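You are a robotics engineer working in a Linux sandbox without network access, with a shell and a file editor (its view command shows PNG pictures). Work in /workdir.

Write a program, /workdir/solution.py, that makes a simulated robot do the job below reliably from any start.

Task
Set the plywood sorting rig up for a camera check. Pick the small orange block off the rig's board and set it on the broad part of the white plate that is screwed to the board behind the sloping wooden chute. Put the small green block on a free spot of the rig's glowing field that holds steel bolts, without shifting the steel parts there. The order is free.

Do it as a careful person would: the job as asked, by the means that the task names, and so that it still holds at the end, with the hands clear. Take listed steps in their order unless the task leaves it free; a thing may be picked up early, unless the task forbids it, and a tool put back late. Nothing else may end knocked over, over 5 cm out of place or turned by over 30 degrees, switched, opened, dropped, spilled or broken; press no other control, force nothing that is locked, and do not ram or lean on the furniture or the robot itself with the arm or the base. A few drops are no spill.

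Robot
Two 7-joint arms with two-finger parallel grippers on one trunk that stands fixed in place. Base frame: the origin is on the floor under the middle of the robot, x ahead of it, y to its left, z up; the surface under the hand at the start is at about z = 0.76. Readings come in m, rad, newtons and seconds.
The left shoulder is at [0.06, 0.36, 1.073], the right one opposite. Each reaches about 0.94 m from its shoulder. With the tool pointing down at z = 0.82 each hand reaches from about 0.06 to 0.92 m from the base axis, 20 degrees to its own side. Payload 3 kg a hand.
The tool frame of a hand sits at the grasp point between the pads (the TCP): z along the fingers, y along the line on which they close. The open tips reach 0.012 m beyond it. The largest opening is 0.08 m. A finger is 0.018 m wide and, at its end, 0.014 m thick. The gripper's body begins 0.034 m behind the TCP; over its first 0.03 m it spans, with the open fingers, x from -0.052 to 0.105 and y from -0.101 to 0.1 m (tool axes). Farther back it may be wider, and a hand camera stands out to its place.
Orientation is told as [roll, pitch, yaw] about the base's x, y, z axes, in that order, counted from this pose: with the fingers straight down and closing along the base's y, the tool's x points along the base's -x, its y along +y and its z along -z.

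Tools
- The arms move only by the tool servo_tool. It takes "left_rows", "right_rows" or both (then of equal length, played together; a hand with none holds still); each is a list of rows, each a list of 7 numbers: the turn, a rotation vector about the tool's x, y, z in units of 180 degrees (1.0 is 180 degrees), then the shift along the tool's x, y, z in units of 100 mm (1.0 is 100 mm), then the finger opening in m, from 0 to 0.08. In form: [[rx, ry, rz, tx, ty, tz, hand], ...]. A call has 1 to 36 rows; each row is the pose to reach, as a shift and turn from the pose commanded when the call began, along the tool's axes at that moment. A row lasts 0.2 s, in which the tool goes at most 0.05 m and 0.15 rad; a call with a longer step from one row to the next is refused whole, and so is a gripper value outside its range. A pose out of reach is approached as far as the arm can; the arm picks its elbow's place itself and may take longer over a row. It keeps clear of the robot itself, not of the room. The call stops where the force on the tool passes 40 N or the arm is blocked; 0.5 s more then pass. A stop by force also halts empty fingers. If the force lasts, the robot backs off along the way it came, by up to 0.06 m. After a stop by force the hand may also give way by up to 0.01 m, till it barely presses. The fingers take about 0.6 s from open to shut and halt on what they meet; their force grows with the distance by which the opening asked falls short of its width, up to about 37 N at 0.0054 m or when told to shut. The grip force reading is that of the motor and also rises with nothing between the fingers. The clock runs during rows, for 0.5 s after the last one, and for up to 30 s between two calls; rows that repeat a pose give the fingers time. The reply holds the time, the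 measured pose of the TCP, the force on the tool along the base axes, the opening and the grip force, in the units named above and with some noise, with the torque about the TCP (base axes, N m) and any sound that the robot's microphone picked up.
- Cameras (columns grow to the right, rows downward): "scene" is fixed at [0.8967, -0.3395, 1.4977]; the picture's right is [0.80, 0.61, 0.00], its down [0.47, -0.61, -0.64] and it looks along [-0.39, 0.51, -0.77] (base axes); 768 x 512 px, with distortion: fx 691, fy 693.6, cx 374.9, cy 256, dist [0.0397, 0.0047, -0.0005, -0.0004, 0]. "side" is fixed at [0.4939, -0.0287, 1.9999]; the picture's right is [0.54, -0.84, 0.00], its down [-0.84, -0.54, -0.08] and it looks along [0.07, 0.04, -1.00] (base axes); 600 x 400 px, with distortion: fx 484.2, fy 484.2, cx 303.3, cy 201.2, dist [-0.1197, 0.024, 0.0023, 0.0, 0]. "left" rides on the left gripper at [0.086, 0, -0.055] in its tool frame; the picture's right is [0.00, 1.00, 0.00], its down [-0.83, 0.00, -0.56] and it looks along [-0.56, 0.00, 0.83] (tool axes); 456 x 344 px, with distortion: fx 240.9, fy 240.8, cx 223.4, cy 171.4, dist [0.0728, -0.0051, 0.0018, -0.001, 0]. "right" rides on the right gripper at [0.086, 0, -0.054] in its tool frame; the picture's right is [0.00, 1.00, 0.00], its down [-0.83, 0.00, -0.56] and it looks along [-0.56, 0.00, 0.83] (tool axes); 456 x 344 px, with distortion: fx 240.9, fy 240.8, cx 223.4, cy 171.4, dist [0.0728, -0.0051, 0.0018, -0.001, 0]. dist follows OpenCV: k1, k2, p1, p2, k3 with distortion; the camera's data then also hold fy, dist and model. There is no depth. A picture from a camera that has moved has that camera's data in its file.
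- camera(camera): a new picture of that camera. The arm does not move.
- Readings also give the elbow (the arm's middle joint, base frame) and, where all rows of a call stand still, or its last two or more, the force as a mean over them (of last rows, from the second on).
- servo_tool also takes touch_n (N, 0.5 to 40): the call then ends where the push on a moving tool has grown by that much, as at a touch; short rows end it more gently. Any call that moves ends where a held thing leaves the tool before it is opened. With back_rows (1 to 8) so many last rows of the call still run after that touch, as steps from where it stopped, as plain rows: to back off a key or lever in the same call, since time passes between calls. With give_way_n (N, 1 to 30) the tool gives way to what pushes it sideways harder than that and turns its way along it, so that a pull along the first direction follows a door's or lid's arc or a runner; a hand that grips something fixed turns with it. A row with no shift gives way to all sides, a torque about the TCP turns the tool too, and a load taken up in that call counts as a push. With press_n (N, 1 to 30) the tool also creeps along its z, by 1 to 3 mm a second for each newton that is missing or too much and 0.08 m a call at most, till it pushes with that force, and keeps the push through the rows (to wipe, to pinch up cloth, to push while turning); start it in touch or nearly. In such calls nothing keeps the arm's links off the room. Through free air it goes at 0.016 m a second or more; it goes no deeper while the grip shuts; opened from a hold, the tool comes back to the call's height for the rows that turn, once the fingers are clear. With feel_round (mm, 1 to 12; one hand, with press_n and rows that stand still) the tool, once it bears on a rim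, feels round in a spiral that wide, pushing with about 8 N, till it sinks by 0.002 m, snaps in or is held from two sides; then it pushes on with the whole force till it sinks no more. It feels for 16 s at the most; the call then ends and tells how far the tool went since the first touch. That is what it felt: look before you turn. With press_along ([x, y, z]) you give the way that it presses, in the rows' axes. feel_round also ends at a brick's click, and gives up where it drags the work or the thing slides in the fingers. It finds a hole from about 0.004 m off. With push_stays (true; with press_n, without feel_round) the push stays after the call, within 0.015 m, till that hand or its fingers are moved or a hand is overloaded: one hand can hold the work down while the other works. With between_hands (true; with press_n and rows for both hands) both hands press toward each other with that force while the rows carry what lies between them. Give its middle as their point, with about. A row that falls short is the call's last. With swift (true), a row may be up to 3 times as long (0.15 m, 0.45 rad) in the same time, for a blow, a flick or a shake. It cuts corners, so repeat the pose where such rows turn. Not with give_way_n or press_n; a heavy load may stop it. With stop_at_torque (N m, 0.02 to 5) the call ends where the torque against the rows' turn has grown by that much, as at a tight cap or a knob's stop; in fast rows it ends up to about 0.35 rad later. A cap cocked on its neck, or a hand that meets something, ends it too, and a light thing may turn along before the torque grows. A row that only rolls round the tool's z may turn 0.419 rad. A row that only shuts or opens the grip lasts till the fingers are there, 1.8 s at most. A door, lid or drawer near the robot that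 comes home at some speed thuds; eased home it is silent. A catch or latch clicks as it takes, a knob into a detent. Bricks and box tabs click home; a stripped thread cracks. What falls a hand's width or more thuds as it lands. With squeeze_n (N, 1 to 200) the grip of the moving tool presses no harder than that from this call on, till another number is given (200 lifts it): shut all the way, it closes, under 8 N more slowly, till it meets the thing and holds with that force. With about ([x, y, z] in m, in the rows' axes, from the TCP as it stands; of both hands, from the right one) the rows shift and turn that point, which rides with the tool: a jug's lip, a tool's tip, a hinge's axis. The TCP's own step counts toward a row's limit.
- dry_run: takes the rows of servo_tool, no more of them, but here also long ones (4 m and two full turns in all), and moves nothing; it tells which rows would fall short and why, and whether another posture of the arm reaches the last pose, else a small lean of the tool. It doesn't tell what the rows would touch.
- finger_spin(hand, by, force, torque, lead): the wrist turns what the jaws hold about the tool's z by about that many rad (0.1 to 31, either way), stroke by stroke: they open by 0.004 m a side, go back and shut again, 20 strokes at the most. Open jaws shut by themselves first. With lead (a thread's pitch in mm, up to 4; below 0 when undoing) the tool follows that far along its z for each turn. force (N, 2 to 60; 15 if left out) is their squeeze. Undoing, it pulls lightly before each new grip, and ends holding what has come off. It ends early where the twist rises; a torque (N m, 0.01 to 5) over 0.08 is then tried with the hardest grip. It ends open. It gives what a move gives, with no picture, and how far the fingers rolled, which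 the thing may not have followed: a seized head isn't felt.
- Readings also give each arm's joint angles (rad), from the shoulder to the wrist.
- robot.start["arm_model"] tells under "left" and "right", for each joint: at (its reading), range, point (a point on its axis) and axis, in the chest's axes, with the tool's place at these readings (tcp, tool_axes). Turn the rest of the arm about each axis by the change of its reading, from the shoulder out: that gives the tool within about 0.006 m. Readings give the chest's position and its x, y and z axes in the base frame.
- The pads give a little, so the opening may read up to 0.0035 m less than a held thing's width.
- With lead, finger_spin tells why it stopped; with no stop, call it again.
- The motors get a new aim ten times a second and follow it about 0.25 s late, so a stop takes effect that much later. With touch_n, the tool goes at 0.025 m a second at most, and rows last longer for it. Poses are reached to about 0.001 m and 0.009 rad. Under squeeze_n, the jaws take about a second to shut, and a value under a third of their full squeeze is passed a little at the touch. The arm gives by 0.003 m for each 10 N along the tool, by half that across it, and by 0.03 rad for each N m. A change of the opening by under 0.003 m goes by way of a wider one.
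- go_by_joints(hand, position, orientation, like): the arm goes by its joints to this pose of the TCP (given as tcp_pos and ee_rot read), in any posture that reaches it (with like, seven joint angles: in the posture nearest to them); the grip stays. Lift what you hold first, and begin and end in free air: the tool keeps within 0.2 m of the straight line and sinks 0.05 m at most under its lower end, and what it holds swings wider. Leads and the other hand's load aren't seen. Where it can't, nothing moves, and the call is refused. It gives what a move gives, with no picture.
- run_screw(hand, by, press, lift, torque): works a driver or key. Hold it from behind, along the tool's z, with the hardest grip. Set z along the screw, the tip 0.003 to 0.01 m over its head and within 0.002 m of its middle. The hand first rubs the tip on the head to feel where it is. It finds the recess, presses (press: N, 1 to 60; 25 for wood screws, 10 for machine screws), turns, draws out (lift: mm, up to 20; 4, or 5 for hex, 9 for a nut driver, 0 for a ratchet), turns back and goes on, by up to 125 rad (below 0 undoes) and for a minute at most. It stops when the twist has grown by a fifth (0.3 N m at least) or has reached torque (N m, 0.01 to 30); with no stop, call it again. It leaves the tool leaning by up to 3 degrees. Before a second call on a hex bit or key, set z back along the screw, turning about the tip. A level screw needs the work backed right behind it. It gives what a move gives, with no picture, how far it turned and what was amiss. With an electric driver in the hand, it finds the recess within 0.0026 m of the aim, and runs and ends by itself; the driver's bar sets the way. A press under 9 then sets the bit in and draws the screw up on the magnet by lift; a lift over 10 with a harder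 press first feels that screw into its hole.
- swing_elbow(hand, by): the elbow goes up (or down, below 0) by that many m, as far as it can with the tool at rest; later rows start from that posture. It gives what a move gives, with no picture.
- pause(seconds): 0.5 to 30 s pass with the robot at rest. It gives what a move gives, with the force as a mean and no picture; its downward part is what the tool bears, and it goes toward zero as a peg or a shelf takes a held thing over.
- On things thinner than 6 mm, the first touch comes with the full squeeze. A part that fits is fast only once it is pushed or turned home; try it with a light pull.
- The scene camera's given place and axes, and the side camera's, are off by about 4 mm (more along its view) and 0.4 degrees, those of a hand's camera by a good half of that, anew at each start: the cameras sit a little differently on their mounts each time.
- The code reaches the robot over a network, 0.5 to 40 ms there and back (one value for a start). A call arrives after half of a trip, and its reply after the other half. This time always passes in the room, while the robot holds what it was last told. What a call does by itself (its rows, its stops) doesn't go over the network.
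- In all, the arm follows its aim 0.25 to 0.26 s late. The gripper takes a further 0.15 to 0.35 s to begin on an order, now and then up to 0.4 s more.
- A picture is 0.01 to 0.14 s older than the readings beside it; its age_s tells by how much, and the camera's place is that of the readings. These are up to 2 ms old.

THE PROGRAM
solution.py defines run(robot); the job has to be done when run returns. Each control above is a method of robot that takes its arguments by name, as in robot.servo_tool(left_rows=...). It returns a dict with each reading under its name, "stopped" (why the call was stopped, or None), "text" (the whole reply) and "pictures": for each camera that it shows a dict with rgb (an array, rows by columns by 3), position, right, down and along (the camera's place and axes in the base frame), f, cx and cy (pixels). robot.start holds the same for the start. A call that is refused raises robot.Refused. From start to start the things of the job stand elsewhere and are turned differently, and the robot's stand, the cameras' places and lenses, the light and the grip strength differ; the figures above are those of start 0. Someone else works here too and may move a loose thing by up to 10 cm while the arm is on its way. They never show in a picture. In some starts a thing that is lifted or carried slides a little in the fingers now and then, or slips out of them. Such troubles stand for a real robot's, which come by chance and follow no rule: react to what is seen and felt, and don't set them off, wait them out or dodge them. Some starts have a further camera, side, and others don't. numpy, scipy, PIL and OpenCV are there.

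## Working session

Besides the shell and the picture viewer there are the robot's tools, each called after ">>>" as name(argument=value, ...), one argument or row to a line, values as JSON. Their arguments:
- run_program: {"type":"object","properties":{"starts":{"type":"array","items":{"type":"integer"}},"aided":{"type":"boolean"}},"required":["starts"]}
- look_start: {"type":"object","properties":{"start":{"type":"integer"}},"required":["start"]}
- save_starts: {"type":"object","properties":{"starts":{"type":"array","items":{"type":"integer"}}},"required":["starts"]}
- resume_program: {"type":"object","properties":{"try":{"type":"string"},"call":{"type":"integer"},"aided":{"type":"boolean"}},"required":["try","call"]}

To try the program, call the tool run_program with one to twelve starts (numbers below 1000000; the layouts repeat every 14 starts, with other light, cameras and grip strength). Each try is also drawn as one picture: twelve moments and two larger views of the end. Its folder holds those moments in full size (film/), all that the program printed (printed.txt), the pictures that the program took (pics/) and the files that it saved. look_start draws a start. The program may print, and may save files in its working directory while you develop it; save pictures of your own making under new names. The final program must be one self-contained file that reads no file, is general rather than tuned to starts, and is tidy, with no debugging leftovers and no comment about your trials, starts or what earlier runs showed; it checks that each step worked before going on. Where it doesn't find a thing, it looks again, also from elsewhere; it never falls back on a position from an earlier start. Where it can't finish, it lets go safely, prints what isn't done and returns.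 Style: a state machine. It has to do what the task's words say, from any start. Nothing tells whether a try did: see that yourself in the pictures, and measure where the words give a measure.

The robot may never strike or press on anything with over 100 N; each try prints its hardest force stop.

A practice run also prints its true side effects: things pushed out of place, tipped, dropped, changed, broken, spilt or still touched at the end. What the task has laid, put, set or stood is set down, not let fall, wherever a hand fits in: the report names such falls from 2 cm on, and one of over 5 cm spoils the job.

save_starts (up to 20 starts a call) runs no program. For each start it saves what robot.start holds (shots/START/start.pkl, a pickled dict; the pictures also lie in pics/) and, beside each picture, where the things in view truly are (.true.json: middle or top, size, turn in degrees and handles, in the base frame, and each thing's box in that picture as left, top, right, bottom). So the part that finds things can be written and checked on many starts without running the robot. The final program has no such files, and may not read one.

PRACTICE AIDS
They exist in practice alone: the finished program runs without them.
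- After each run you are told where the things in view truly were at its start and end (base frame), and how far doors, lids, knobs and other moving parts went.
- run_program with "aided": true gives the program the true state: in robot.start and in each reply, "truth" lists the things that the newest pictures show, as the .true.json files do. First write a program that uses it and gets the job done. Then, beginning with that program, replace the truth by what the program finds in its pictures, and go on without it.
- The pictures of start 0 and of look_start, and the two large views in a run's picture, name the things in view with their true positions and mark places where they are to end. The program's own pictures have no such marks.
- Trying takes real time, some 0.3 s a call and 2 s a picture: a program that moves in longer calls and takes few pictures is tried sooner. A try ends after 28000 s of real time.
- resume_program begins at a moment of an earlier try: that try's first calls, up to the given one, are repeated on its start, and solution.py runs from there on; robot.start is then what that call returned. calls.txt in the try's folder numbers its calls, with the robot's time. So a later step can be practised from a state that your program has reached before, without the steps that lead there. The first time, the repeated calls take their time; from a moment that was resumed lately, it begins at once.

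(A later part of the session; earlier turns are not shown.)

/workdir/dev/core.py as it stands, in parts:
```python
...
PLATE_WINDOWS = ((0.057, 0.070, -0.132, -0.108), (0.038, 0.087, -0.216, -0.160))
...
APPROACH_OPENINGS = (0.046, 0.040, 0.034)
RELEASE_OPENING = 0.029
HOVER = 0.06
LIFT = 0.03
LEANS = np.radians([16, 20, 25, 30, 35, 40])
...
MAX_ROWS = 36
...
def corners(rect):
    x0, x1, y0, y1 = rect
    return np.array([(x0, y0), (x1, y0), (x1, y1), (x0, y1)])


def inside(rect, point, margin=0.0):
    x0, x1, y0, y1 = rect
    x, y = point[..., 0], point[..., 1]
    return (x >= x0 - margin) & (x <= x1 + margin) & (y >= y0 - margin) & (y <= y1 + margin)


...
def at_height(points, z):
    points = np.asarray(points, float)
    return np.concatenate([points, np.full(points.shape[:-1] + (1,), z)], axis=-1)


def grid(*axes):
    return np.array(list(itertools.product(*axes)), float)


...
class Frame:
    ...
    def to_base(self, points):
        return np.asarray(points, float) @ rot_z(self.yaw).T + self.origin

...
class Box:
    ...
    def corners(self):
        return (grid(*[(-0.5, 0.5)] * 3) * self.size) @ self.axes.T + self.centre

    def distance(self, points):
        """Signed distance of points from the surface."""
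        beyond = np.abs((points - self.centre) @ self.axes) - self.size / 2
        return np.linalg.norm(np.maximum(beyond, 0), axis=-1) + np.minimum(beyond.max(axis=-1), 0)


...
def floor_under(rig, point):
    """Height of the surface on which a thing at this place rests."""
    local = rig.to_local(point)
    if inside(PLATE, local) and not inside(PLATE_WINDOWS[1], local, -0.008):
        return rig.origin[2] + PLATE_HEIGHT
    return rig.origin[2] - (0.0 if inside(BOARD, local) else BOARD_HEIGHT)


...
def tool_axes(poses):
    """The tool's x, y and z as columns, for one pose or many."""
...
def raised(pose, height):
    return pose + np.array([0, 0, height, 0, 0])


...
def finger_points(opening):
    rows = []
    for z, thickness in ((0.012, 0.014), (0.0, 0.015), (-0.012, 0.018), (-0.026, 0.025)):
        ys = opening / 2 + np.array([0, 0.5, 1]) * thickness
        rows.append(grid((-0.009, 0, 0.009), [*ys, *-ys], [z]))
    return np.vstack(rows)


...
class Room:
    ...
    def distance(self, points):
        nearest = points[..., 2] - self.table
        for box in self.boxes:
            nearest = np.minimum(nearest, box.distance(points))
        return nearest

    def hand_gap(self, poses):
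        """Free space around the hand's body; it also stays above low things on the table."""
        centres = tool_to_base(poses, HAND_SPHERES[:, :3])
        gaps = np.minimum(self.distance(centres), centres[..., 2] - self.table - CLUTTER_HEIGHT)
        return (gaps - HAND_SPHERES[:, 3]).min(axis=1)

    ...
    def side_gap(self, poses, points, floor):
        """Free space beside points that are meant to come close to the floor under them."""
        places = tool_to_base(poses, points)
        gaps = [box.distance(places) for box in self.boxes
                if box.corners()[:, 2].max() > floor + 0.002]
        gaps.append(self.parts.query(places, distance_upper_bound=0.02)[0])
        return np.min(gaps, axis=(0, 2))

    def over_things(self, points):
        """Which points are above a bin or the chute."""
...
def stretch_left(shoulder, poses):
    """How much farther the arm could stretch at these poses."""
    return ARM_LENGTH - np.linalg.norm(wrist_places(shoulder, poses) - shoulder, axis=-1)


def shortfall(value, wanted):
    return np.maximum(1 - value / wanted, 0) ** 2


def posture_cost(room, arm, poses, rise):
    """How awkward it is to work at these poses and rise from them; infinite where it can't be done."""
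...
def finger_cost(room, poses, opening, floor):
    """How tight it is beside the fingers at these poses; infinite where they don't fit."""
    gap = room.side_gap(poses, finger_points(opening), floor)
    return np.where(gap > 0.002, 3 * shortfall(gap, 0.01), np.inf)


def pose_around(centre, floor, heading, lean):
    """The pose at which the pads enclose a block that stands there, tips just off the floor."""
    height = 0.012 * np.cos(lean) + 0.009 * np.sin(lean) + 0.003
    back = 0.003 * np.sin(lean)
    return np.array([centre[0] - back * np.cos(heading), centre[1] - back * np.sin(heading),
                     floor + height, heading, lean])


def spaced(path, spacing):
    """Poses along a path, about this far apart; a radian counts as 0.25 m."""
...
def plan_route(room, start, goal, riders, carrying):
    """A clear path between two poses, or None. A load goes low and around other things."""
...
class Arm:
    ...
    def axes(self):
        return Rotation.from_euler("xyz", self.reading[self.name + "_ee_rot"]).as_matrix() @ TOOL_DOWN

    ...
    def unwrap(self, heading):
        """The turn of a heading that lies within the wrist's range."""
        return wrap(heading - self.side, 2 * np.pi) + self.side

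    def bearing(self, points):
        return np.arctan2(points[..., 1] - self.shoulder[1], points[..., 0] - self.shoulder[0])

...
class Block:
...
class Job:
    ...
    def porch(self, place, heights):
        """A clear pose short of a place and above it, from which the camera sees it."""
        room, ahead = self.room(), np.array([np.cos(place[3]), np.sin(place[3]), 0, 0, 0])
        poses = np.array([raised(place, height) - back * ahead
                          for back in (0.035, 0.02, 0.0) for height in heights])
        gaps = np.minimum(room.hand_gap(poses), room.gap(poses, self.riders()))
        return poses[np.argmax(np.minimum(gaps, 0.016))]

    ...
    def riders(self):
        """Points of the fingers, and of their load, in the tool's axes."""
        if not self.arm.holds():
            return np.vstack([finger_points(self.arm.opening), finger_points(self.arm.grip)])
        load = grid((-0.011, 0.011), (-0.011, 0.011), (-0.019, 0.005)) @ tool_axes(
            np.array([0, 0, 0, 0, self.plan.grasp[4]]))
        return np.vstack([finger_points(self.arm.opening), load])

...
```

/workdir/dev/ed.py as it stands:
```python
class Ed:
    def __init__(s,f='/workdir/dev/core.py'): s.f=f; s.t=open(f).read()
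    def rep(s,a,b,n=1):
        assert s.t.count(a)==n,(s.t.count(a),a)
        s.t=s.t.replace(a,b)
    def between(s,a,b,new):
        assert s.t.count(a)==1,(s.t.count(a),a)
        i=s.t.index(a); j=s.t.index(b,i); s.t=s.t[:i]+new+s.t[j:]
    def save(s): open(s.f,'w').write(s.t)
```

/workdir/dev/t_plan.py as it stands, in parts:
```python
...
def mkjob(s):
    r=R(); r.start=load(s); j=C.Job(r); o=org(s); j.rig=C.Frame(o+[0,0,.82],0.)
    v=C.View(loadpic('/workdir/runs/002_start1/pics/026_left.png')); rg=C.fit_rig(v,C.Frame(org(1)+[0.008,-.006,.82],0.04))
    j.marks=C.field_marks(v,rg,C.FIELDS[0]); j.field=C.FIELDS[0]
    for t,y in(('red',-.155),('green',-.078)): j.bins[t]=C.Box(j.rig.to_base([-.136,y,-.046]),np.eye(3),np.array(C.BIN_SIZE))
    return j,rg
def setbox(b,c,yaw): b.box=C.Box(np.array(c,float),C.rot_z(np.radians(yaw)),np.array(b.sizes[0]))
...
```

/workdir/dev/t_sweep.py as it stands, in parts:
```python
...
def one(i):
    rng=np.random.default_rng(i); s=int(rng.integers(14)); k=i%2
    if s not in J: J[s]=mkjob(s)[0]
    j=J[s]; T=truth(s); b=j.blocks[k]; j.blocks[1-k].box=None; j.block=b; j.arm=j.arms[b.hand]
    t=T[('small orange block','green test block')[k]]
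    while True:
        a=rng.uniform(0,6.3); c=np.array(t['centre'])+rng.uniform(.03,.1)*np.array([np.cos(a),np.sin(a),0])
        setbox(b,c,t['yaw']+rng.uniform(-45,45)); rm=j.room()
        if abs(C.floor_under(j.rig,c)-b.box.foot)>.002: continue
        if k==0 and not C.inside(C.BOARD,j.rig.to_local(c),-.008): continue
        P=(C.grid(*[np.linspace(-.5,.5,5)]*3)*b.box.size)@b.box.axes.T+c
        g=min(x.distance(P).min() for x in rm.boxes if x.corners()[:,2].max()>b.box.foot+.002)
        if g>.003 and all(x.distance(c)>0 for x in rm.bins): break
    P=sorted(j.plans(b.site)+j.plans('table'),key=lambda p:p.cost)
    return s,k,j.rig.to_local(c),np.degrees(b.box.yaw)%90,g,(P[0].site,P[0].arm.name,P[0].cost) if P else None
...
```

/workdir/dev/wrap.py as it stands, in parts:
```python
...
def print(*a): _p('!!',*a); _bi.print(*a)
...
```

View /tmp/o.png

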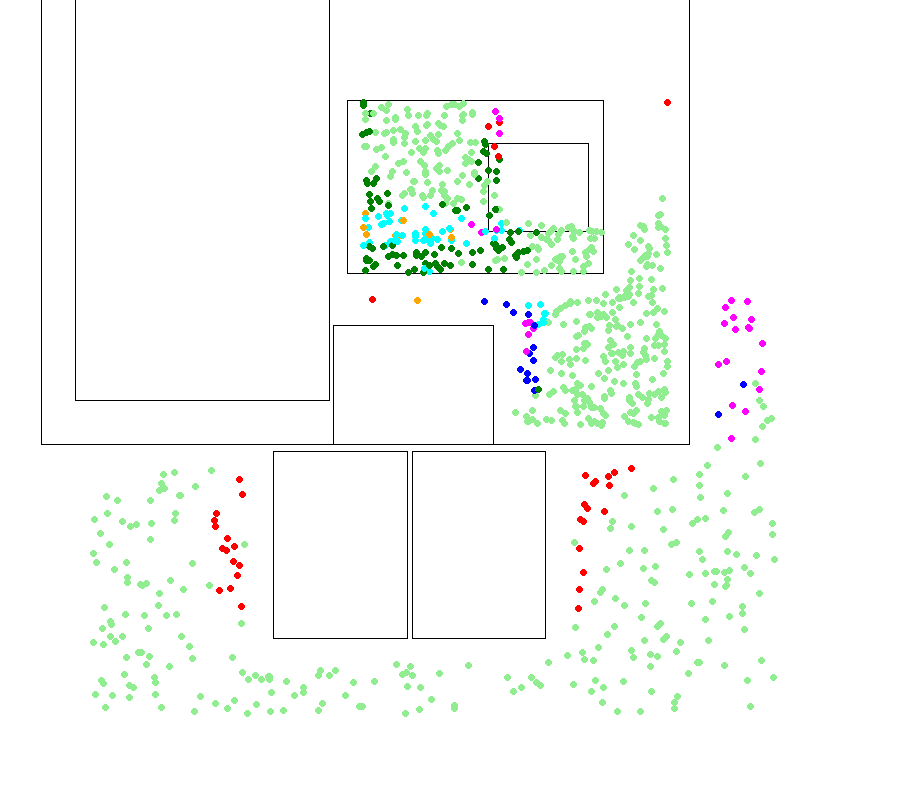

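```bash
cd /workdir/dev && cat > /tmp/e.py <<'E'
import sys; sys.path.insert(0,'/workdir/dev')
from ed import Ed
e=Ed()
e.rep("LEANS = np.radians([16, 20, 25, 30, 35, 40])\n","LEANS = np.radians([16, 20, 25, 30, 35, 40])\nMAKESHIFT_LEANS = np.radians([-16, -8, 0, 8, 16, 24, 32])\nLEAST_GRIP_DEPTH = 0.012\nDETOUR_COST = 2.5\n")
e.rep("(turn > -0.4) & (turn < 1.7)","(turn > -0.4) & (turn < 2.9)")
e.rep('''    """How tight it is beside the fingers at these poses; infinite where they don't fit."""
    gap = room.side_gap(poses, finger_points(opening), floor)
''','''    """How tight it is beside the fingers at these poses; infinite where they don't fit."""
    gap = room.side_gap(poses, finger_points(opening), floor)
''')
e.rep("0.009 * np.sin(lean) + 0.003","0.009 * abs(np.sin(lean)) + 0.003")
e.rep('''        for part in np.array_split(poses, int(np.ceil(count / MAX_ROWS))):
''','''        calls = max(count / MAX_ROWS, np.ptp(path[:, 3]) / MAX_TURN)
        for part in np.array_split(poses, int(np.ceil(calls))):
''')
e.rep("MAX_ROWS = 36\n","MAX_ROWS = 36\nMAX_TURN = 2.8\n")
e.between('''@dataclass
class Plan:''','''class Job:''','''@dataclass
class Plan:
    arm: Arm
    grasp: np.ndarray
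    opening: float
    rise: float               # how much shallower than usual the grasp is
    place: np.ndarray
    site: str
    cost: float


''')
e.rep('''        plans = self.plans(self.block.site) + self.plans("table")
        for plan in sorted(plans, key=lambda plan: plan.cost)[:8]:
''','''        for plan in itertools.islice(self.ranked_plans(), 12):
''')
e.rep("poses, costs = self.set_downs(self.arm, self.plan.site, self.plan.place[4])","poses, costs = self.set_downs(self.arm, self.plan.site, self.plan.place[4], self.plan.rise)")
e.between('''    def plans(self, site):''','''    def plate_options''','''    def ranked_plans(self):
        """Plans from the best on; the detour by the table comes in where direct ones are awkward."""
        direct = self.plans(self.block.site, LEANS, [0.0], skew=20)
        yield from (plan for plan in direct if plan.cost < DETOUR_COST)
        rises = np.linspace(0, self.block.box.size[2] - 0.003 - LEAST_GRIP_DEPTH, 3)
        detours = self.plans("table", MAKESHIFT_LEANS, rises, skew=45)
        yield from sorted((plan for plan in direct + detours if plan.cost >= DETOUR_COST),
                          key=lambda plan: plan.cost)

    def plans(self, site, leans, rises, skew):
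        """Ways to take the block to a site. Only what one set-down costs over the easiest counts."""
        found, easiest = [], np.inf
        for arm, lean, rise in itertools.product(self.arms.values(), leans, rises):
            places, place_costs = self.set_downs(arm, site, lean, rise)
            if np.isinf(place_costs.min()):
                continue
            easiest = min(easiest, place_costs.min())
            cost, grasp, opening = self.best_grasp(arm, lean, rise, skew)
            cost += (place_costs.min() + 100 * rise + 2 * (arm.name != self.block.hand)
                     + DETOUR_COST * (site == "table"))
            if np.isfinite(cost):
                place = places[place_costs.argmin()]
                found.append(Plan(arm, grasp, opening, rise, place, site, cost))
        for plan in found:
            plan.cost -= easiest
        return sorted(found, key=lambda plan: plan.cost)

    def best_grasp(self, arm, lean, rise, limit):
        """Cost, pose and opening of a grasp that is at most limit degrees askew to the block."""
        box, room = self.block.box, self.room()
        face, skew = np.radians(grid((0, 90, 180, 270), np.arange(-limit, limit + 1, 5))).T
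        turns = face + skew
        poses = np.array([pose_around(box.centre, box.foot + rise, arm.unwrap(box.yaw + turn), lean)
                          for turn in turns])
        width = np.abs(np.sin(turns)) * box.size[0] + np.abs(np.cos(turns)) * box.size[1]
        posture = posture_cost(room, arm, poses, HOVER) + 3 * np.abs(skew)
        for failed in self.block.failed_grasps:
            posture += 3 * np.exp(-np.sum(((poses - failed) / ALIKE_GRASPS) ** 2, axis=1))
        options = []
        for opening in APPROACH_OPENINGS:
            slack = (opening - width) / 2
            costs = posture + np.where(slack > 0.003, 3 * shortfall(slack, 0.01), np.inf)
            usable = np.isfinite(costs)
            costs[usable] += finger_cost(room, poses[usable], opening, box.foot)
            options.append((costs.min(), poses[costs.argmin()], opening))
        return min(options, key=lambda option: option[0])

    def set_downs(self, arm, site, lean, rise):
        """Poses at which the block would stand on a site, and their costs."""
        options = {"plate": self.plate_options, "field": self.field_options,
                   "table": self.table_options}[site](arm)
        spots, headings, costs = (np.array(column) for column in zip(*options))
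        poses = np.array([pose_around(spot, spot[2] + rise, heading, lean)
                          for spot, heading in zip(spots, headings)])
        room = self.room()
        return poses, (costs + posture_cost(room, arm, poses, LIFT)
                       + finger_cost(room, poses, RELEASE_OPENING, spots[0, 2]))

''')
e.rep("RELEASE_OPENING = 0.029\n","ALIKE_GRASPS = (0.01, 0.01, 0.01, 0.25, 0.5)\nRELEASE_OPENING = 0.029\n")
e.rep('''        return [(spot, self.arms[self.block.hand].bearing(spot) / 2, np.inf if busy else 0.2 * rank)
                for rank, (spot, busy) in enumerate(zip(spots, taken))]
''','''        return [(spot, self.arms[self.block.hand].bearing(spot) / 2 + arm.side * turn,
                 np.inf if busy else 0.2 * rank)
                for rank, (spot, busy) in enumerate(zip(spots, taken)) for turn in (0, np.pi / 2)]
''')
e.rep('''        load = grid((-0.011, 0.011), (-0.011, 0.011), (-0.019, 0.005)) @ tool_axes(
            np.array([0, 0, 0, 0, self.plan.grasp[4]]))
        return np.vstack([finger_points(self.arm.opening), load])
''','''        load = grid((-0.011, 0.011), (-0.011, 0.011), (-0.019 - self.plan.rise, 0.005))
        leaning = tool_axes(np.array([0, 0, 0, 0, self.plan.grasp[4]]))
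        return np.vstack([finger_points(self.arm.opening), load @ leaning])
''')
e.save()
E
python3 /tmp/e.py && sed -i "s/P=sorted(j.plans(b.site)+j.plans('table'),key=lambda p:p.cost)/P=list(C.itertools.islice(j.ranked_plans(),1))/" t_plan.py t_sweep.py && python3 t_plan.py | cut -c1-150
```

```text
Frame(origin=array([0.780452  , 0.14445617, 0.82      ]), yaw=np.float64(-0.002224210585806142)) 895
0 orange right plate 0.1 1 h/l [28. 25.] z 0.018 op 0.046 skew 0 place [  85. -125.] 27.0 gap [17. 20.] f [10.] str [175.  37.] 0.4s
0 green left field 0.8 1 h/l [-4. 16.] z 0.017 op 0.046 skew 0 place [-12.  18.] -25.0 gap [15. 13.] f [14.] str [112. 170.] 1.3s
1 orange right plate 1.1 1 h/l [28. 35.] z 0.018 op 0.046 skew 0 place [  84. -125.] 25.0 gap [21.  9.] f [9.] str [148.  12.] 0.2s
1 green left field 1.3 1 h/l [29. 16.] z 0.017 op 0.046 skew 0 place [-12.  18.] -25.0 gap [15. 13.] f [40.] str [ 68. 122.] 1.1s
2 orange right plate 1.1 1 h/l [28. 35.] z 0.018 op 0.046 skew 0 place [  84. -125.] 25.0 gap [21.  9.] f [9.] str [148.  13.] 0.2s
2 green left field 1.4 1 h/l [-20.  16.] z 0.017 op 0.046 skew 10 place [-12.  18.] -25.0 gap [14. 13.] f [29.] str [ 84. 122.] 1.1s
3 orange right plate 0.3 1 h/l [28. 30.] z 0.018 op 0.046 skew 0 place [  85. -125.] 20.0 gap [19. 15.] f [10.] str [164.  24.] 0.4s
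3 green left field 0.8 1 h/l [-3. 16.] z 0.017 op 0.046 skew 0 place [-12.  18.] -25.0 gap [15. 13.] f [11.] str [148. 182.] 1.1s
4 orange right plate 1.1 1 h/l [28. 35.] z 0.018 op 0.046 skew 0 place [  84. -125.] 25.0 gap [21.  9.] f [9.] str [148.  12.] 0.3s
4 green left field 2.5 1 h/l [-17.  20.] z 0.017 op 0.046 skew 20 place [-12.  18.] -30.0 gap [ 9. 16.] f [17.] str [ 66. 131.] 2.9s
5 orange right plate 1.1 1 h/l [28. 35.] z 0.018 op 0.046 skew 0 place [  84. -125.] 25.0 gap [21.  9.] f [9.] str [148.  12.] 0.2s
5 green left table 7.1 1 h/l [-11.  24.] z 0.025 op 0.034 skew 15 place [-241. -240.] -22.0 gap [14. 14.] f [4.] str [111. 200.] 2.7s
6 orange right plate 0.1 1 h/l [28. 25.] z 0.018 op 0.046 skew 0 place [  85. -125.] 24.0 gap [17. 22.] f [10.] str [194.  58.] 0.4s
6 green left field 5.0 1 h/l [34. 25.] z 0.018 op 0.04 skew -15 place [-13.  18.] -30.0 gap [ 5. 19.] f [4.] str [ 67. 176.] 2.7s
7 orange right plate 1.1 1 h/l [28. 35.] z 0.018 op 0.046 skew 0 place [  84. -125.] 25.0 gap [21.  9.] f [9.] str [148.  12.] 0.3s
7 green left field 0.7 1 h/l [-48.  16.] z 0.017 op 0.046 skew 0 place [-12.  18.] -25.0 gap [15. 13.] f [34.] str [128. 122.] 1.1s
8 orange right plate 0.4 1 h/l [28. 30.] z 0.018 op 0.046 skew 0 place [  85. -125.] 20.0 gap [19. 15.] f [10.] str [164.  23.] 0.3s
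8 green left field 1.7 1 h/l [ 9. 16.] z 0.017 op 0.034 skew 0 place [-12.  18.] -25.0 gap [15. 13.] f [7.] str [194. 182.] 1.2s
9 orange right plate 0.1 1 h/l [28. 25.] z 0.018 op 0.046 skew 0 place [  85. -125.] 24.0 gap [17. 22.] f [10.] str [194.  59.] 0.5s
9 green left field 1.2 1 h/l [15. 16.] z 0.017 op 0.046 skew 0 place [-12.  18.] -25.0 gap [15. 13.] f [19.] str [109. 154.] 1.4s
10 orange right plate 0.1 1 h/l [28. 25.] z 0.018 op 0.046 skew 0 place [  85. -125.] 27.0 gap [17. 20.] f [10.] str [175.  37.] 0.4s
10 green left field 0.9 1 h/l [-5. 16.] z 0.017 op 0.046 skew 0 place [-12.  18.] -25.0 gap [15. 13.] f [40.] str [139. 169.] 1.2s
11 orange right plate 0.1 1 h/l [28. 25.] z 0.018 op 0.046 skew 0 place [  85. -125.] 27.0 gap [17. 20.] f [10.] str [175.  37.] 0.4s
11 green left field 1.5 1 h/l [36. 16.] z 0.017 op 0.046 skew 0 place [-12.  18.] -25.0 gap [15. 13.] f [43.] str [ 53. 169.] 1.1s
12 orange right plate 0.4 1 h/l [28. 30.] z 0.018 op 0.046 skew 0 place [  85. -125.] 20.0 gap [19. 15.] f [10.] str [163.  23.] 0.3s
12 green left field 0.7 1 h/l [-28.  16.] z 0.017 op 0.046 skew 0 place [-12.  18.] -25.0 gap [15. 13.] f [45.] str [140. 181.] 1.0s
13 orange right plate 0.1 1 h/l [28. 25.] z 0.018 op 0.046 skew 0 place [  85. -125.] 27.0 gap [17. 20.] f [10.] str [175.  37.] 0.4s
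13 green left field 1.6 1 h/l [27. 16.] z 0.017 op 0.04 skew 0 place [-12.  18.] -25.0 gap [15. 13.] f [7.] str [135. 169.] 1.3s
```

```bash
cd /workdir/dev && cat > /tmp/e.py <<'E'
import sys; sys.path.insert(0,'/workdir/dev')
from ed import Ed
e=Ed()
e.rep("TABLE_SPOTS = ((-0.24, -0.24), (-0.25, -0.16), (-0.19, -0.30), (-0.26, -0.08))\n",
'''OPEN_SPOTS = {"board": ((-0.035, -0.225), (-0.050, -0.235), (-0.020, -0.240)),
              "table": ((-0.24, -0.24), (-0.25, -0.16), (-0.19, -0.30), (-0.26, -0.08))}
''')
e.rep('''    site: str
    box: Box = None
''','''    site: str
    stopover: str             # where it is regrasped if it can't go to its site at once
    box: Box = None
''')
e.rep('''            Block("orange", ((0.022, 0.022, 0.027), (0.027, 0.022, 0.022)), "right", "plate"),
            Block("green", ((0.022, 0.022, 0.022),), "left", "field")]''',
'''            Block("orange", ORANGE_SIZES, "right", "plate", "board"),
            Block("green", GREEN_SIZES, "left", "field", "table")]''')
e.rep("BLOCK_WIDTH = 0.022\n",'''BLOCK_WIDTH = 0.022
ORANGE_SIZES = ((0.022, 0.022, 0.027), (0.027, 0.022, 0.022))   # upright, lying
GREEN_SIZES = ((0.022, 0.022, 0.022),)
''')
e.rep('''"""Plans from the best on; the detour by the table comes in where direct ones are awkward."""''','''"""Plans from the best on; detours come in where the direct ways are awkward."""''')
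e.rep('''self.plans("table", MAKESHIFT_LEANS''','''self.plans(self.block.stopover, MAKESHIFT_LEANS''')
e.rep('''DETOUR_COST * (site == "table"))''','''DETOUR_COST * (site == self.block.stopover))''')
e.rep('''        options = {"plate": self.plate_options, "field": self.field_options,
                   "table": self.table_options}[site](arm)
''','''        options = {"plate": self.plate_options, "field": self.field_options,
                   self.block.stopover: self.stopover_options}[site](arm)
''')
e.between('''    def table_options''','''    def field_options''','''    def stopover_options(self, arm):
        """Spots in the open, with headings that leave the block square to its own hand."""
        options = []
        for rank, spot in enumerate(self.rig.to_base(at_height(OPEN_SPOTS[self.block.stopover], 0))):
            spot[2] = floor_under(self.rig, spot)
            cost = np.inf if self.room().over_things(spot) else 0.2 * rank
            heading = self.arms[self.block.hand].bearing(spot) / 2
            options += [(spot, heading + arm.side * turn, cost) for turn in (0, np.pi / 2)]
        return options

''')
e.save()
E
python3 /tmp/e.py && cat > t_sweep.py <<'E'
import os; os.environ['OMP_NUM_THREADS']='1'; os.environ['OPENBLAS_NUM_THREADS']='1'
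from t_plan import *
from multiprocessing import Pool
J={}
def routes(j,p):
    """all the paths of one plan exist?"""
    a=j.arm=p.arm; j.plan=p; rm=j.room(); a.grip=.07
    class A:
        opening=.07; grip=.07; holds=lambda s:s.grip==0
    j.arm=A(); c=j.block.box.centre; h=a.bearing(c)
    look=np.array([c[0]-.02*np.cos(h),c[1]-.02*np.sin(h),max(c[2]+.11,.9),h,.6])
    po=j.porch(p.grasp,(C.HOVER,)); r1=C.plan_route(rm,look,po,j.riders(),False)
    seg=C.spaced(np.array([po,C.raised(p.grasp,C.HOVER),p.grasp]),.01); g=rm.hand_gap(seg).min()
    j.arm.grip=0; j.arm.opening=.0215
    pp=j.porch(p.place,(.035,.05,.065)); r2=C.plan_route(rm,C.raised(p.grasp,C.LIFT),pp,j.riders(),True)
    r3=C.plan_route(rm,pp,C.raised(p.place,C.LIFT),j.riders(),True)
    st=min([C.stretch_left(a.shoulder,r).min() for r in (r1,r2,r3,look[None]) if r is not None])
    j.arm=a
    return ''.join(n for n,r in zip('123',(r1,r2,r3)) if r is None)+('g' if g<.004 else '')+('s' if st<0 else '')
def one(i):
    rng=np.random.default_rng(i); s=int(rng.integers(14)); k=int(i%3==2)
    if s not in J: J[s]=mkjob(s)[0]
    j=J[s]; b=j.blocks[k]; j.blocks[1-k].box=None; j.block=b
    while True:
        l=np.array([rng.uniform(-.15,.11),rng.uniform(-.3,-.09),0]) if k==0 else np.array([rng.uniform(-.23,.03),rng.uniform(-.32,.06),0])
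        c=j.rig.to_base(l); c[2]=C.floor_under(j.rig,c)+b.sizes[0][2]/2
        setbox(b,c,rng.uniform(0,90)); rm=j.room()
        P=(C.grid(*[np.linspace(-.5,.5,5)]*3)*b.box.size)@b.box.axes.T+c
        g=min(x.distance(P).min() for x in rm.boxes if x.corners()[:,2].max()>b.box.foot+.002)
        if g>.001 and all(x.distance(c)>0 for x in rm.bins) and not C.inside(C.CHUTE,l): break
    chain=[]; yaw=b.box.yaw
    for _ in range(3):
        p=next(j.ranked_plans(),None)
        if p is None: chain.append('NONE'); break
        chain.append(p.site+routes(j,p))
        if p.site==b.site: break
        c=p.place[:3].copy(); c[2]=C.floor_under(j.rig,c)+b.sizes[0][2]/2; setbox(b,c,np.degrees(p.place[3]))
    return s,k,l,np.degrees(yaw),g,' '.join(chain)
if __name__=='__main__':
    with Pool() as p: R=p.map(one,range(int(sys.argv[1])),2)
    im=Image.new('RGB',(900,800),'white'); d=ImageDraw.Draw(im)
    f=lambda x,y:(200-y*1800,300-x*1800)
    for r in (C.BOARD,C.PLATE,C.CHUTE,C.TRAY,C.PLATE_WINDOWS[1],(-.188,-.084,-.192,-.118),(-.188,-.084,-.115,-.041)): d.polygon([f(*p) for p in C.corners(r)],outline='black')
    from collections import Counter
    for s,k,c,y,g,p in R:
        u,v=f(*c[:2]); col={'plate':'green','field':'lightgreen','board plate':'orange','table field':'yellow','NONE':'red'}.get(p,'blue')
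        (d.ellipse if k==0 else d.rectangle)([u-3,v-3,u+3,v+3],fill=col,outline='black')
        if col=='blue': print(s,k,c.round(3),round(y),round(g,3),p)
    for k in (0,1): print(Counter(r[5] for r in R if r[1]==k))
    im.save('/tmp/o.png')
E
time timeout 570 python3 t_sweep.py 330
```

```text
2 1 [ 0.024 -0.02   0.   ] 2 0.008 tables field
2 0 [ 0.076 -0.268  0.   ] 37 0.007 boards plate
Counter({'plate': 112, 'board plate': 86, 'NONE': 21, 'boards plate': 1})
Counter({'field': 80, 'table field': 21, 'NONE': 8, 'tables field': 1})
real	5m12.187s
user	9m14.932s
sys	0m5.213s
```

View /tmp/o.png

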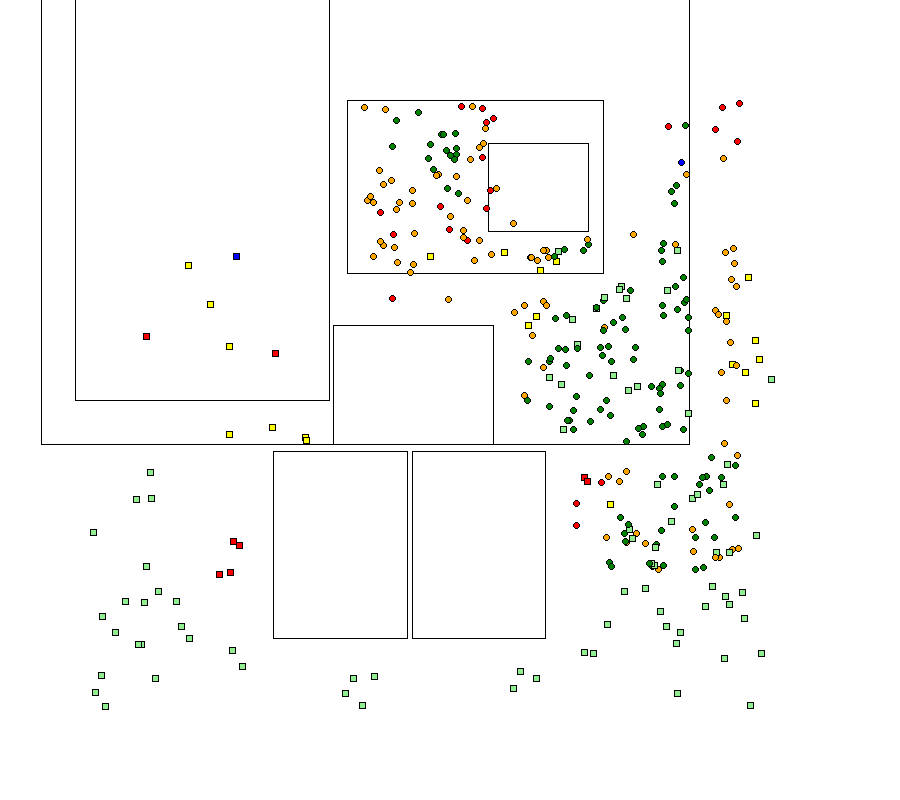

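```bash
cd /workdir/dev && sed -i 's/MAKESHIFT_LEANS = .*/MAKESHIFT_LEANS = np.radians(np.arange(-16, 41, 4))/' core.py && cat core.py wrap.py faults.py > ../solution.py
```

```text
(no output)
```

>>> run_program(
  starts=[40,42,44,45,46,47],
  aided=true,
)

```text
start 40: the program ran to its end; ended at 164 s after 91 calls; force stops 1, the hardest at 40 N; side effects: none; picture: runs/009_start40/film.png
truly, at the start (base frame, m): small orange block middle [0.702, -0.018, 0.833], turned -62.0 degrees; white seat plate top [0.81, 0.073, 0.827], turned -90.0 degrees; green test block middle [0.58, -0.119, 0.771], turned -28.0 degrees; near light field top [0.73, 0.193, 0.82], turned -90.0 degrees; grey console cable middle [0.635, 0.315, 0.765]; large washer middle [0.56, 0.33, 0.765], turned -90.0 degrees; small washer middle [0.715, 0.169, 0.821], turned -90.0 degrees; short hex bolt middle [0.737, 0.171, 0.826], turned 104.0 degrees; small hex nut middle [0.747, 0.183, 0.823], turned -55.0 degrees; undersize washer middle [0.519, 0.328, 0.765], turned -90.0 degrees; short hex bolt middle [0.734, 0.151, 0.826], turned 103.0 degrees; blue goods tray middle [0.54, 0.37, 0.771], turned -90.0 degrees; black hex nut middle [0.52, 0.367, 0.767], turned -70.0 degrees; short hex bolt middle [0.752, 0.165, 0.826], turned -161.0 degrees; long hex bolt middle [0.56, 0.41, 0.769], turned 10.0 degrees; flat camera cable middle [0.834, 0.23, 1.052], its own corners [[0.83, 0.267, 0.971], [0.801, 0.209, 1.154], [0.785, 0.209, 1.154], [0.83, 0.262, 0.986]], 55% lying open
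truly, at the end (base frame, m): small orange block middle [0.818, 0.07, 0.84], turned -70.0 degrees; white seat plate top [0.81, 0.073, 0.827], turned -90.0 degrees; green test block middle [0.714, 0.214, 0.831], turned -30.0 degrees; near light field top [0.73, 0.193, 0.82], turned -90.0 degrees; thin hex bolt middle [0.516, 0.408, 0.768], turned -12.0 degrees; flat digital scale tare button middle [0.564, -0.395, 0.779], slid to -0.0 (shut 0.0, open 0.002); black hex nut middle [0.52, 0.367, 0.767], turned -70.0 degrees; blue goods tray middle [0.54, 0.37, 0.771], turned -90.0 degrees; long hex bolt middle [0.56, 0.41, 0.769], turned 10.0 degrees; undersize washer middle [0.519, 0.328, 0.765], turned -90.0 degrees; brass hex nut middle [0.55, -0.52, 0.785], turned -88.0 degrees; clear lot key middle [0.625, 0.469, 0.804], slid to -0.0 (shut 0.0, open 0.004); large washer middle [0.56, 0.33, 0.765], turned -90.0 degrees; M8 thread gauge middle [0.55, -0.52, 0.777], turned -88.0 degrees; add to lot key middle [0.625, 0.523, 0.804], slid to -0.0 (shut 0.0, open 0.004); pen middle [0.525, 0.55, 0.765], turned -94.0 degrees
truly, parts that move: clear lot key slides from 0 (shut) to 4 (open) mm: -0 at the start, -0 to -0 on the way, -0 at the end; field knob turns from -35 (shut) to 35 (open) degrees: -35 at the start, -35 to -35 on the way, -35 at the end; add to lot key slides from 0 (shut) to 4 (open) mm: -0 at the start, -0 to -0 on the way, -0 at the end; top lamp switch turns from -22 (shut) to 22 (open) degrees: 22 at the start, 22 to 22 on the way, 22 at the end; flat digital scale tare button slides from 0 (shut) to 2 (open) mm: -0 at the start, -0 to -0 on the way, -0 at the end
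carry: the right arm stopped: injected slip
set_down: the orange block does not bear on the board
put_back: the right arm stopped: stopped in row 4 (right hand): the force on the tool passed its limit at 40 N (the readings are from after the stop); the commanded pose is now the measured one
carry: the left arm stopped: injected slip
The orange block is on the plate.
The green block is on the field.

start 42: the program ran to its end; ended at 166 s after 85 calls; force stops 0; side effects: none; picture: runs/009_start42/film.png
truly, at the start (base frame, m): small orange block middle [0.702, -0.068, 0.833], turned -62.0 degrees; white seat plate top [0.81, 0.023, 0.827], turned -90.0 degrees; green test block middle [0.62, -0.106, 0.771], turned 176.0 degrees; near light field top [0.73, 0.143, 0.82], turned -90.0 degrees; flat camera cable middle [0.834, 0.18, 1.052], its own corners [[0.83, 0.217, 0.971], [0.801, 0.159, 1.154], [0.785, 0.159, 1.154], [0.83, 0.212, 0.986]], 55% lying open; field knob middle [0.689, 0.428, 0.828], turned to -35.0 degrees (shut -35.0, open 35.0); clear lot key middle [0.625, 0.419, 0.804], slid to -0.0 (shut 0.0, open 0.004); top lamp switch middle [0.675, 0.492, 0.832], turned to 22.0 degrees (shut -22.0, open 22.0); grey console cable middle [0.635, 0.265, 0.765]; long hex bolt middle [0.56, 0.36, 0.769], turned 10.0 degrees; add to lot key middle [0.625, 0.473, 0.804], slid to -0.0 (shut 0.0, open 0.004); large washer middle [0.56, 0.28, 0.765], turned -90.0 degrees; blue goods tray middle [0.54, 0.32, 0.771], turned -90.0 degrees; black hex nut middle [0.52, 0.317, 0.767], turned -70.0 degrees; controller power lead middle [0.828, 0.214, 0.852]; thin hex bolt middle [0.516, 0.358, 0.768], turned -12.0 degrees
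truly, at the end (base frame, m): small orange block middle [0.816, 0.02, 0.838], turned 27.0 degrees; white seat plate top [0.81, 0.023, 0.827], turned -90.0 degrees; green test block middle [0.714, 0.164, 0.831], turned 149.0 degrees; near light field top [0.73, 0.143, 0.82], turned -90.0 degrees; thin hex bolt middle [0.516, 0.358, 0.768], turned -12.0 degrees; flat digital scale tare button middle [0.564, -0.445, 0.779], slid to -0.0 (shut 0.0, open 0.002); black hex nut middle [0.52, 0.317, 0.767], turned -70.0 degrees; long hex bolt middle [0.56, 0.36, 0.769], turned 10.0 degrees; blue goods tray middle [0.54, 0.32, 0.771], turned -90.0 degrees; pen middle [0.525, 0.5, 0.765], turned -94.0 degrees; undersize washer middle [0.519, 0.278, 0.765], turned -90.0 degrees; large washer middle [0.56, 0.28, 0.765], turned -90.0 degrees; field knob middle [0.689, 0.428, 0.828], turned to -35.0 degrees (shut -35.0, open 35.0); brass hex nut middle [0.55, -0.57, 0.785], turned -88.0 degrees; M8 thread gauge middle [0.55, -0.57, 0.777], turned -88.0 degrees; flat digital scale middle [0.65, -0.39, 0.769], turned -90.0 degrees
truly, parts that move: field knob turns from -35 (shut) to 35 (open) degrees: -35 at the start, -35 to -35 on the way, -35 at the end; clear lot key slides from 0 (shut) to 4 (open) mm: -0 at the start, -0 to -0 on the way, -0 at the end; top lamp switch turns from -22 (shut) to 22 (open) degrees: 22 at the start, 22 to 22 on the way, 22 at the end; add to lot key slides from 0 (shut) to 4 (open) mm: -0 at the start, -0 to -0 on the way, -0 at the end; measure key slides from 0 (shut) to 4 (open) mm: -0 at the start, -0 to -0 on the way, -0 at the end; flat digital scale tare button slides from 0 (shut) to 2 (open) mm: -0 at the start, -0 to -0 on the way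, -0 at the end
carry: the right arm stopped: injected slip
carry: the left arm stopped: injected slip
The orange block is on the plate.
The green block is on the field.

start 44: the program ran to its end; ended at 120 s after 61 calls; force stops 0; side effects: orange block was dropped, not set down; small orange block was let fall 5 cm into its place; picture: runs/009_start44/film.png
truly, at the start (base frame, m): small orange block middle [0.752, -0.068, 0.833], turned -62.0 degrees; white seat plate top [0.86, 0.023, 0.827], turned -90.0 degrees; green test block middle [0.648, -0.127, 0.771], turned 150.0 degrees; near light field top [0.78, 0.143, 0.82], turned -90.0 degrees; undersize washer middle [0.569, 0.278, 0.765], turned -90.0 degrees; black hex nut middle [0.57, 0.317, 0.767], turned -70.0 degrees; large washer middle [0.61, 0.28, 0.765], turned -90.0 degrees; blue goods tray middle [0.59, 0.32, 0.771], turned -90.0 degrees; thin hex bolt middle [0.566, 0.358, 0.768], turned -12.0 degrees; long hex bolt middle [0.61, 0.36, 0.769], turned 10.0 degrees; red reject tray middle [0.644, -0.012, 0.774], turned -90.0 degrees; grey console cable middle [0.685, 0.265, 0.765]; clear lot key middle [0.675, 0.419, 0.804], slid to -0.0 (shut 0.0, open 0.004); flat digital scale tare button middle [0.614, -0.445, 0.779], slid to -0.0 (shut 0.0, open 0.002); flat digital scale middle [0.7, -0.39, 0.769], turned -90.0 degrees; small washer middle [0.765, 0.119, 0.821], turned -90.0 degrees
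truly, at the end (base frame, m): small orange block middle [0.822, -0.006, 0.84], turned -65.0 degrees; white seat plate top [0.86, 0.023, 0.827], turned -90.0 degrees; green test block middle [0.765, 0.164, 0.831], turned 150.0 degrees; near light field top [0.78, 0.143, 0.82], turned -90.0 degrees; thin hex bolt middle [0.566, 0.358, 0.768], turned -12.0 degrees; black hex nut middle [0.57, 0.317, 0.767], turned -70.0 degrees; flat digital scale tare button middle [0.614, -0.445, 0.779], slid to -0.0 (shut 0.0, open 0.002); long hex bolt middle [0.61, 0.36, 0.769], turned 10.0 degrees; blue goods tray middle [0.59, 0.32, 0.771], turned -90.0 degrees; pen middle [0.575, 0.5, 0.765], turned -94.0 degrees; undersize washer middle [0.569, 0.278, 0.765], turned -90.0 degrees; clear lot key middle [0.675, 0.419, 0.804], slid to -0.0 (shut 0.0, open 0.004); add to lot key middle [0.675, 0.473, 0.804], slid to -0.0 (shut 0.0, open 0.004); large washer middle [0.61, 0.28, 0.765], turned -90.0 degrees; brass hex nut middle [0.6, -0.57, 0.785], turned -88.0 degrees; measure key middle [0.675, 0.527, 0.804], slid to -0.0 (shut 0.0, open 0.004)
truly, parts that move: clear lot key slides from 0 (shut) to 4 (open) mm: -0 at the start, -0 to -0 on the way, -0 at the end; flat digital scale tare button slides from 0 (shut) to 2 (open) mm: -0 at the start, -0 to -0 on the way, -0 at the end; add to lot key slides from 0 (shut) to 4 (open) mm: -0 at the start, -0 to -0 on the way, -0 at the end; measure key slides from 0 (shut) to 4 (open) mm: -0 at the start, -0 to -0 on the way, -0 at the end
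carry: the right arm stopped: injected slip
decide: the orange block can't be grasped where it lies
decide: the orange block can't be grasped where it lies
decide: the orange block can't be grasped where it lies
decide: the orange block can't be grasped where it lies
carry: the left arm stopped: injected slip
Not done: the orange block is not on the plate.
The green block is on the field.

start 45: the program ran to its end; ended at 131 s after 69 calls; force stops 0; side effects: none; picture: runs/009_start45/film.png
truly, at the start (base frame, m): small orange block middle [0.702, -0.018, 0.833], turned -62.0 degrees; white seat plate top [0.81, 0.073, 0.827], turned -90.0 degrees; green test block middle [0.616, -0.052, 0.771], turned -93.0 degrees; near light field top [0.73, 0.193, 0.82], turned -90.0 degrees; undersize washer middle [0.519, 0.328, 0.765], turned -90.0 degrees; black hex nut middle [0.52, 0.367, 0.767], turned -70.0 degrees; large washer middle [0.56, 0.33, 0.765], turned -90.0 degrees; blue goods tray middle [0.54, 0.37, 0.771], turned -90.0 degrees; thin hex bolt middle [0.516, 0.408, 0.768], turned -12.0 degrees; long hex bolt middle [0.56, 0.41, 0.769], turned 10.0 degrees; grey console cable middle [0.635, 0.316, 0.765]; flat digital scale middle [0.65, -0.34, 0.769], turned -90.0 degrees; clear lot key middle [0.625, 0.469, 0.804], slid to -0.0 (shut 0.0, open 0.004); red reject tray middle [0.594, 0.038, 0.774], turned -90.0 degrees; green pass tray middle [0.594, 0.115, 0.774], turned -90.0 degrees; small washer middle [0.715, 0.169, 0.821], turned -90.0 degrees
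truly, at the end (base frame, m): small orange block middle [0.82, 0.072, 0.84], turned -70.0 degrees; white seat plate top [0.81, 0.073, 0.827], turned -90.0 degrees; green test block middle [0.713, 0.213, 0.831], turned -120.0 degrees; near light field top [0.73, 0.193, 0.82], turned -90.0 degrees; thin hex bolt middle [0.516, 0.408, 0.768], turned -12.0 degrees; black hex nut middle [0.52, 0.367, 0.767], turned -70.0 degrees; flat digital scale tare button middle [0.564, -0.395, 0.779], slid to -0.0 (shut 0.0, open 0.002); blue goods tray middle [0.54, 0.37, 0.771], turned -90.0 degrees; long hex bolt middle [0.56, 0.41, 0.769], turned 10.0 degrees; undersize washer middle [0.519, 0.328, 0.765], turned -90.0 degrees; brass hex nut middle [0.55, -0.52, 0.785], turned -88.0 degrees; clear lot key middle [0.625, 0.469, 0.804], slid to -0.0 (shut 0.0, open 0.004); large washer middle [0.56, 0.33, 0.765], turned -90.0 degrees; M8 thread gauge middle [0.55, -0.52, 0.777], turned -88.0 degrees; add to lot key middle [0.625, 0.523, 0.804], slid to -0.0 (shut 0.0, open 0.004); pen middle [0.525, 0.55, 0.765], turned -94.0 degrees
truly, parts that move: clear lot key slides from 0 (shut) to 4 (open) mm: -0 at the start, -0 to -0 on the way, -0 at the end; add to lot key slides from 0 (shut) to 4 (open) mm: -0 at the start, -0 to -0 on the way, -0 at the end; field knob turns from -35 (shut) to 35 (open) degrees: -35 at the start, -35 to -35 on the way, -35 at the end; flat digital scale tare button slides from 0 (shut) to 2 (open) mm: -0 at the start, -0 to -0 on the way, -0 at the end; top lamp switch turns from -22 (shut) to 22 (open) degrees: 22 at the start, 22 to 22 on the way, 22 at the end
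carry: the right arm stopped: injected slip
carry: the left arm stopped: injected slip
The orange block is on the plate.
The green block is on the field.

start 46: the program ran to its end; ended at 197 s after 102 calls; force stops 0; side effects: none; picture: runs/009_start46/film.png
truly, at the start (base frame, m): small orange block middle [0.752, -0.068, 0.833], turned -62.0 degrees; white seat plate top [0.86, 0.023, 0.827], turned -90.0 degrees; green test block middle [0.661, -0.152, 0.771], turned 143.0 degrees; near light field top [0.78, 0.143, 0.82], turned -90.0 degrees; flat camera cable middle [0.884, 0.18, 1.052], its own corners [[0.88, 0.217, 0.971], [0.851, 0.159, 1.154], [0.835, 0.159, 1.154], [0.88, 0.212, 0.986]], 55% lying open; large washer middle [0.61, 0.28, 0.765], turned -90.0 degrees; grey console cable middle [0.685, 0.265, 0.765]; undersize washer middle [0.569, 0.278, 0.765], turned -90.0 degrees; small washer middle [0.765, 0.119, 0.821], turned -90.0 degrees; flat digital scale middle [0.7, -0.39, 0.769], turned -90.0 degrees; blue goods tray middle [0.59, 0.32, 0.771], turned -90.0 degrees; black hex nut middle [0.57, 0.317, 0.767], turned -70.0 degrees; short hex bolt middle [0.787, 0.121, 0.826], turned 104.0 degrees; small hex nut middle [0.797, 0.133, 0.823], turned -55.0 degrees; short hex bolt middle [0.784, 0.101, 0.826], turned 103.0 degrees; long hex bolt middle [0.61, 0.36, 0.769], turned 10.0 degrees
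truly, at the end (base frame, m): small orange block middle [0.867, 0.02, 0.84], turned -65.0 degrees; white seat plate top [0.86, 0.023, 0.827], turned -90.0 degrees; green test block middle [0.766, 0.164, 0.831], turned 150.0 degrees; near light field top [0.78, 0.143, 0.82], turned -90.0 degrees; thin hex bolt middle [0.566, 0.358, 0.768], turned -12.0 degrees; black hex nut middle [0.57, 0.317, 0.767], turned -70.0 degrees; long hex bolt middle [0.61, 0.36, 0.769], turned 10.0 degrees; blue goods tray middle [0.59, 0.32, 0.771], turned -90.0 degrees; pen middle [0.575, 0.5, 0.765], turned -94.0 degrees; undersize washer middle [0.569, 0.278, 0.765], turned -90.0 degrees; clear lot key middle [0.675, 0.419, 0.804], slid to -0.0 (shut 0.0, open 0.004); add to lot key middle [0.675, 0.473, 0.804], slid to -0.0 (shut 0.0, open 0.004); large washer middle [0.61, 0.28, 0.765], turned -90.0 degrees; brass hex nut middle [0.6, -0.57, 0.785], turned -88.0 degrees; measure key middle [0.675, 0.527, 0.804], slid to -0.0 (shut 0.0, open 0.004); M8 thread gauge middle [0.6, -0.57, 0.777], turned -88.0 degrees
truly, parts that move: flat digital scale tare button slides from 0 (shut) to 2 (open) mm: -0 at the start, -0 to -0 on the way, -0 at the end; clear lot key slides from 0 (shut) to 4 (open) mm: -0 at the start, -0 to -0 on the way, -0 at the end; add to lot key slides from 0 (shut) to 4 (open) mm: -0 at the start, -0 to -0 on the way, -0 at the end; measure key slides from 0 (shut) to 4 (open) mm: -0 at the start, -0 to -0 on the way, -0 at the end; top lamp switch turns from -22 (shut) to 22 (open) degrees: 22 at the start, 22 to 22 on the way, 22 at the end; field knob turns from -35 (shut) to 35 (open) degrees: -35 at the start, -35 to -35 on the way, -35 at the end
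carry: the right arm stopped: injected slip
aim: the left arm stopped: injected slip
The orange block is on the plate.
The green block is on the field.

start 47: the program ran to its end; ended at 135 s after 63 calls; force stops 0; side effects: green test block was let fall 3 cm into its place; picture: runs/009_start47/film.png
truly, at the start (base frame, m): small orange block middle [0.752, -0.068, 0.833], turned -62.0 degrees; white seat plate top [0.86, 0.023, 0.827], turned -90.0 degrees; green test block middle [0.666, -0.086, 0.771], turned 64.0 degrees; near light field top [0.78, 0.143, 0.82], turned -90.0 degrees; undersize washer middle [0.569, 0.278, 0.765], turned -90.0 degrees; black hex nut middle [0.57, 0.317, 0.767], turned -70.0 degrees; blue goods tray middle [0.59, 0.32, 0.771], turned -90.0 degrees; thin hex bolt middle [0.566, 0.358, 0.768], turned -12.0 degrees; large washer middle [0.61, 0.28, 0.765], turned -90.0 degrees; long hex bolt middle [0.61, 0.36, 0.769], turned 10.0 degrees; flat digital scale middle [0.7, -0.39, 0.769], turned -90.0 degrees; flat digital scale tare button middle [0.614, -0.445, 0.779], slid to -0.0 (shut 0.0, open 0.002); grey console cable middle [0.685, 0.265, 0.765]; clear lot key middle [0.675, 0.419, 0.804], slid to -0.0 (shut 0.0, open 0.004); green pass tray middle [0.644, 0.065, 0.774], turned -90.0 degrees; pen middle [0.575, 0.5, 0.765], turned -94.0 degrees
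truly, at the end (base frame, m): small orange block middle [0.865, 0.02, 0.84], turned -65.0 degrees; white seat plate top [0.86, 0.023, 0.827], turned -90.0 degrees; green test block middle [0.779, 0.176, 0.831], turned 48.0 degrees; near light field top [0.78, 0.143, 0.82], turned -90.0 degrees; thin hex bolt middle [0.566, 0.358, 0.768], turned -12.0 degrees; black hex nut middle [0.57, 0.317, 0.767], turned -70.0 degrees; long hex bolt middle [0.61, 0.36, 0.769], turned 10.0 degrees; blue goods tray middle [0.59, 0.32, 0.771], turned -90.0 degrees; pen middle [0.575, 0.5, 0.765], turned -94.0 degrees; undersize washer middle [0.569, 0.278, 0.765], turned -90.0 degrees; clear lot key middle [0.675, 0.419, 0.804], slid to -0.0 (shut 0.0, open 0.004); add to lot key middle [0.675, 0.473, 0.804], slid to -0.0 (shut 0.0, open 0.004); large washer middle [0.61, 0.28, 0.765], turned -90.0 degrees; brass hex nut middle [0.6, -0.57, 0.785], turned -88.0 degrees; measure key middle [0.675, 0.527, 0.804], slid to -0.0 (shut 0.0, open 0.004); M8 thread gauge middle [0.6, -0.57, 0.777], turned -88.0 degrees
truly, parts that move: flat digital scale tare button slides from 0 (shut) to 2 (open) mm: -0 at the start, -0 to -0 on the way, -0 at the end; clear lot key slides from 0 (shut) to 4 (open) mm: -0 at the start, -0 to -0 on the way, -0 at the end; add to lot key slides from 0 (shut) to 4 (open) mm: -0 at the start, -0 to -0 on the way, -0 at the end; measure key slides from 0 (shut) to 4 (open) mm: -0 at the start, -0 to -0 on the way, -0 at the end; top lamp switch turns from -22 (shut) to 22 (open) degrees: 22 at the start, 22 to 22 on the way, 22 at the end; field knob turns from -35 (shut) to 35 (open) degrees: -35 at the start, -35 to -35 on the way, -35 at the end
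carry: the right arm stopped: injected slip
aim: the left arm stopped: injected slip
decide: the green block can't be grasped where it lies
decide: the green block can't be grasped where it lies
decide: the green block can't be grasped where it lies
decide: the green block can't be grasped where it lies
The orange block is on the plate.
Not done: the green block is not on the field.
```

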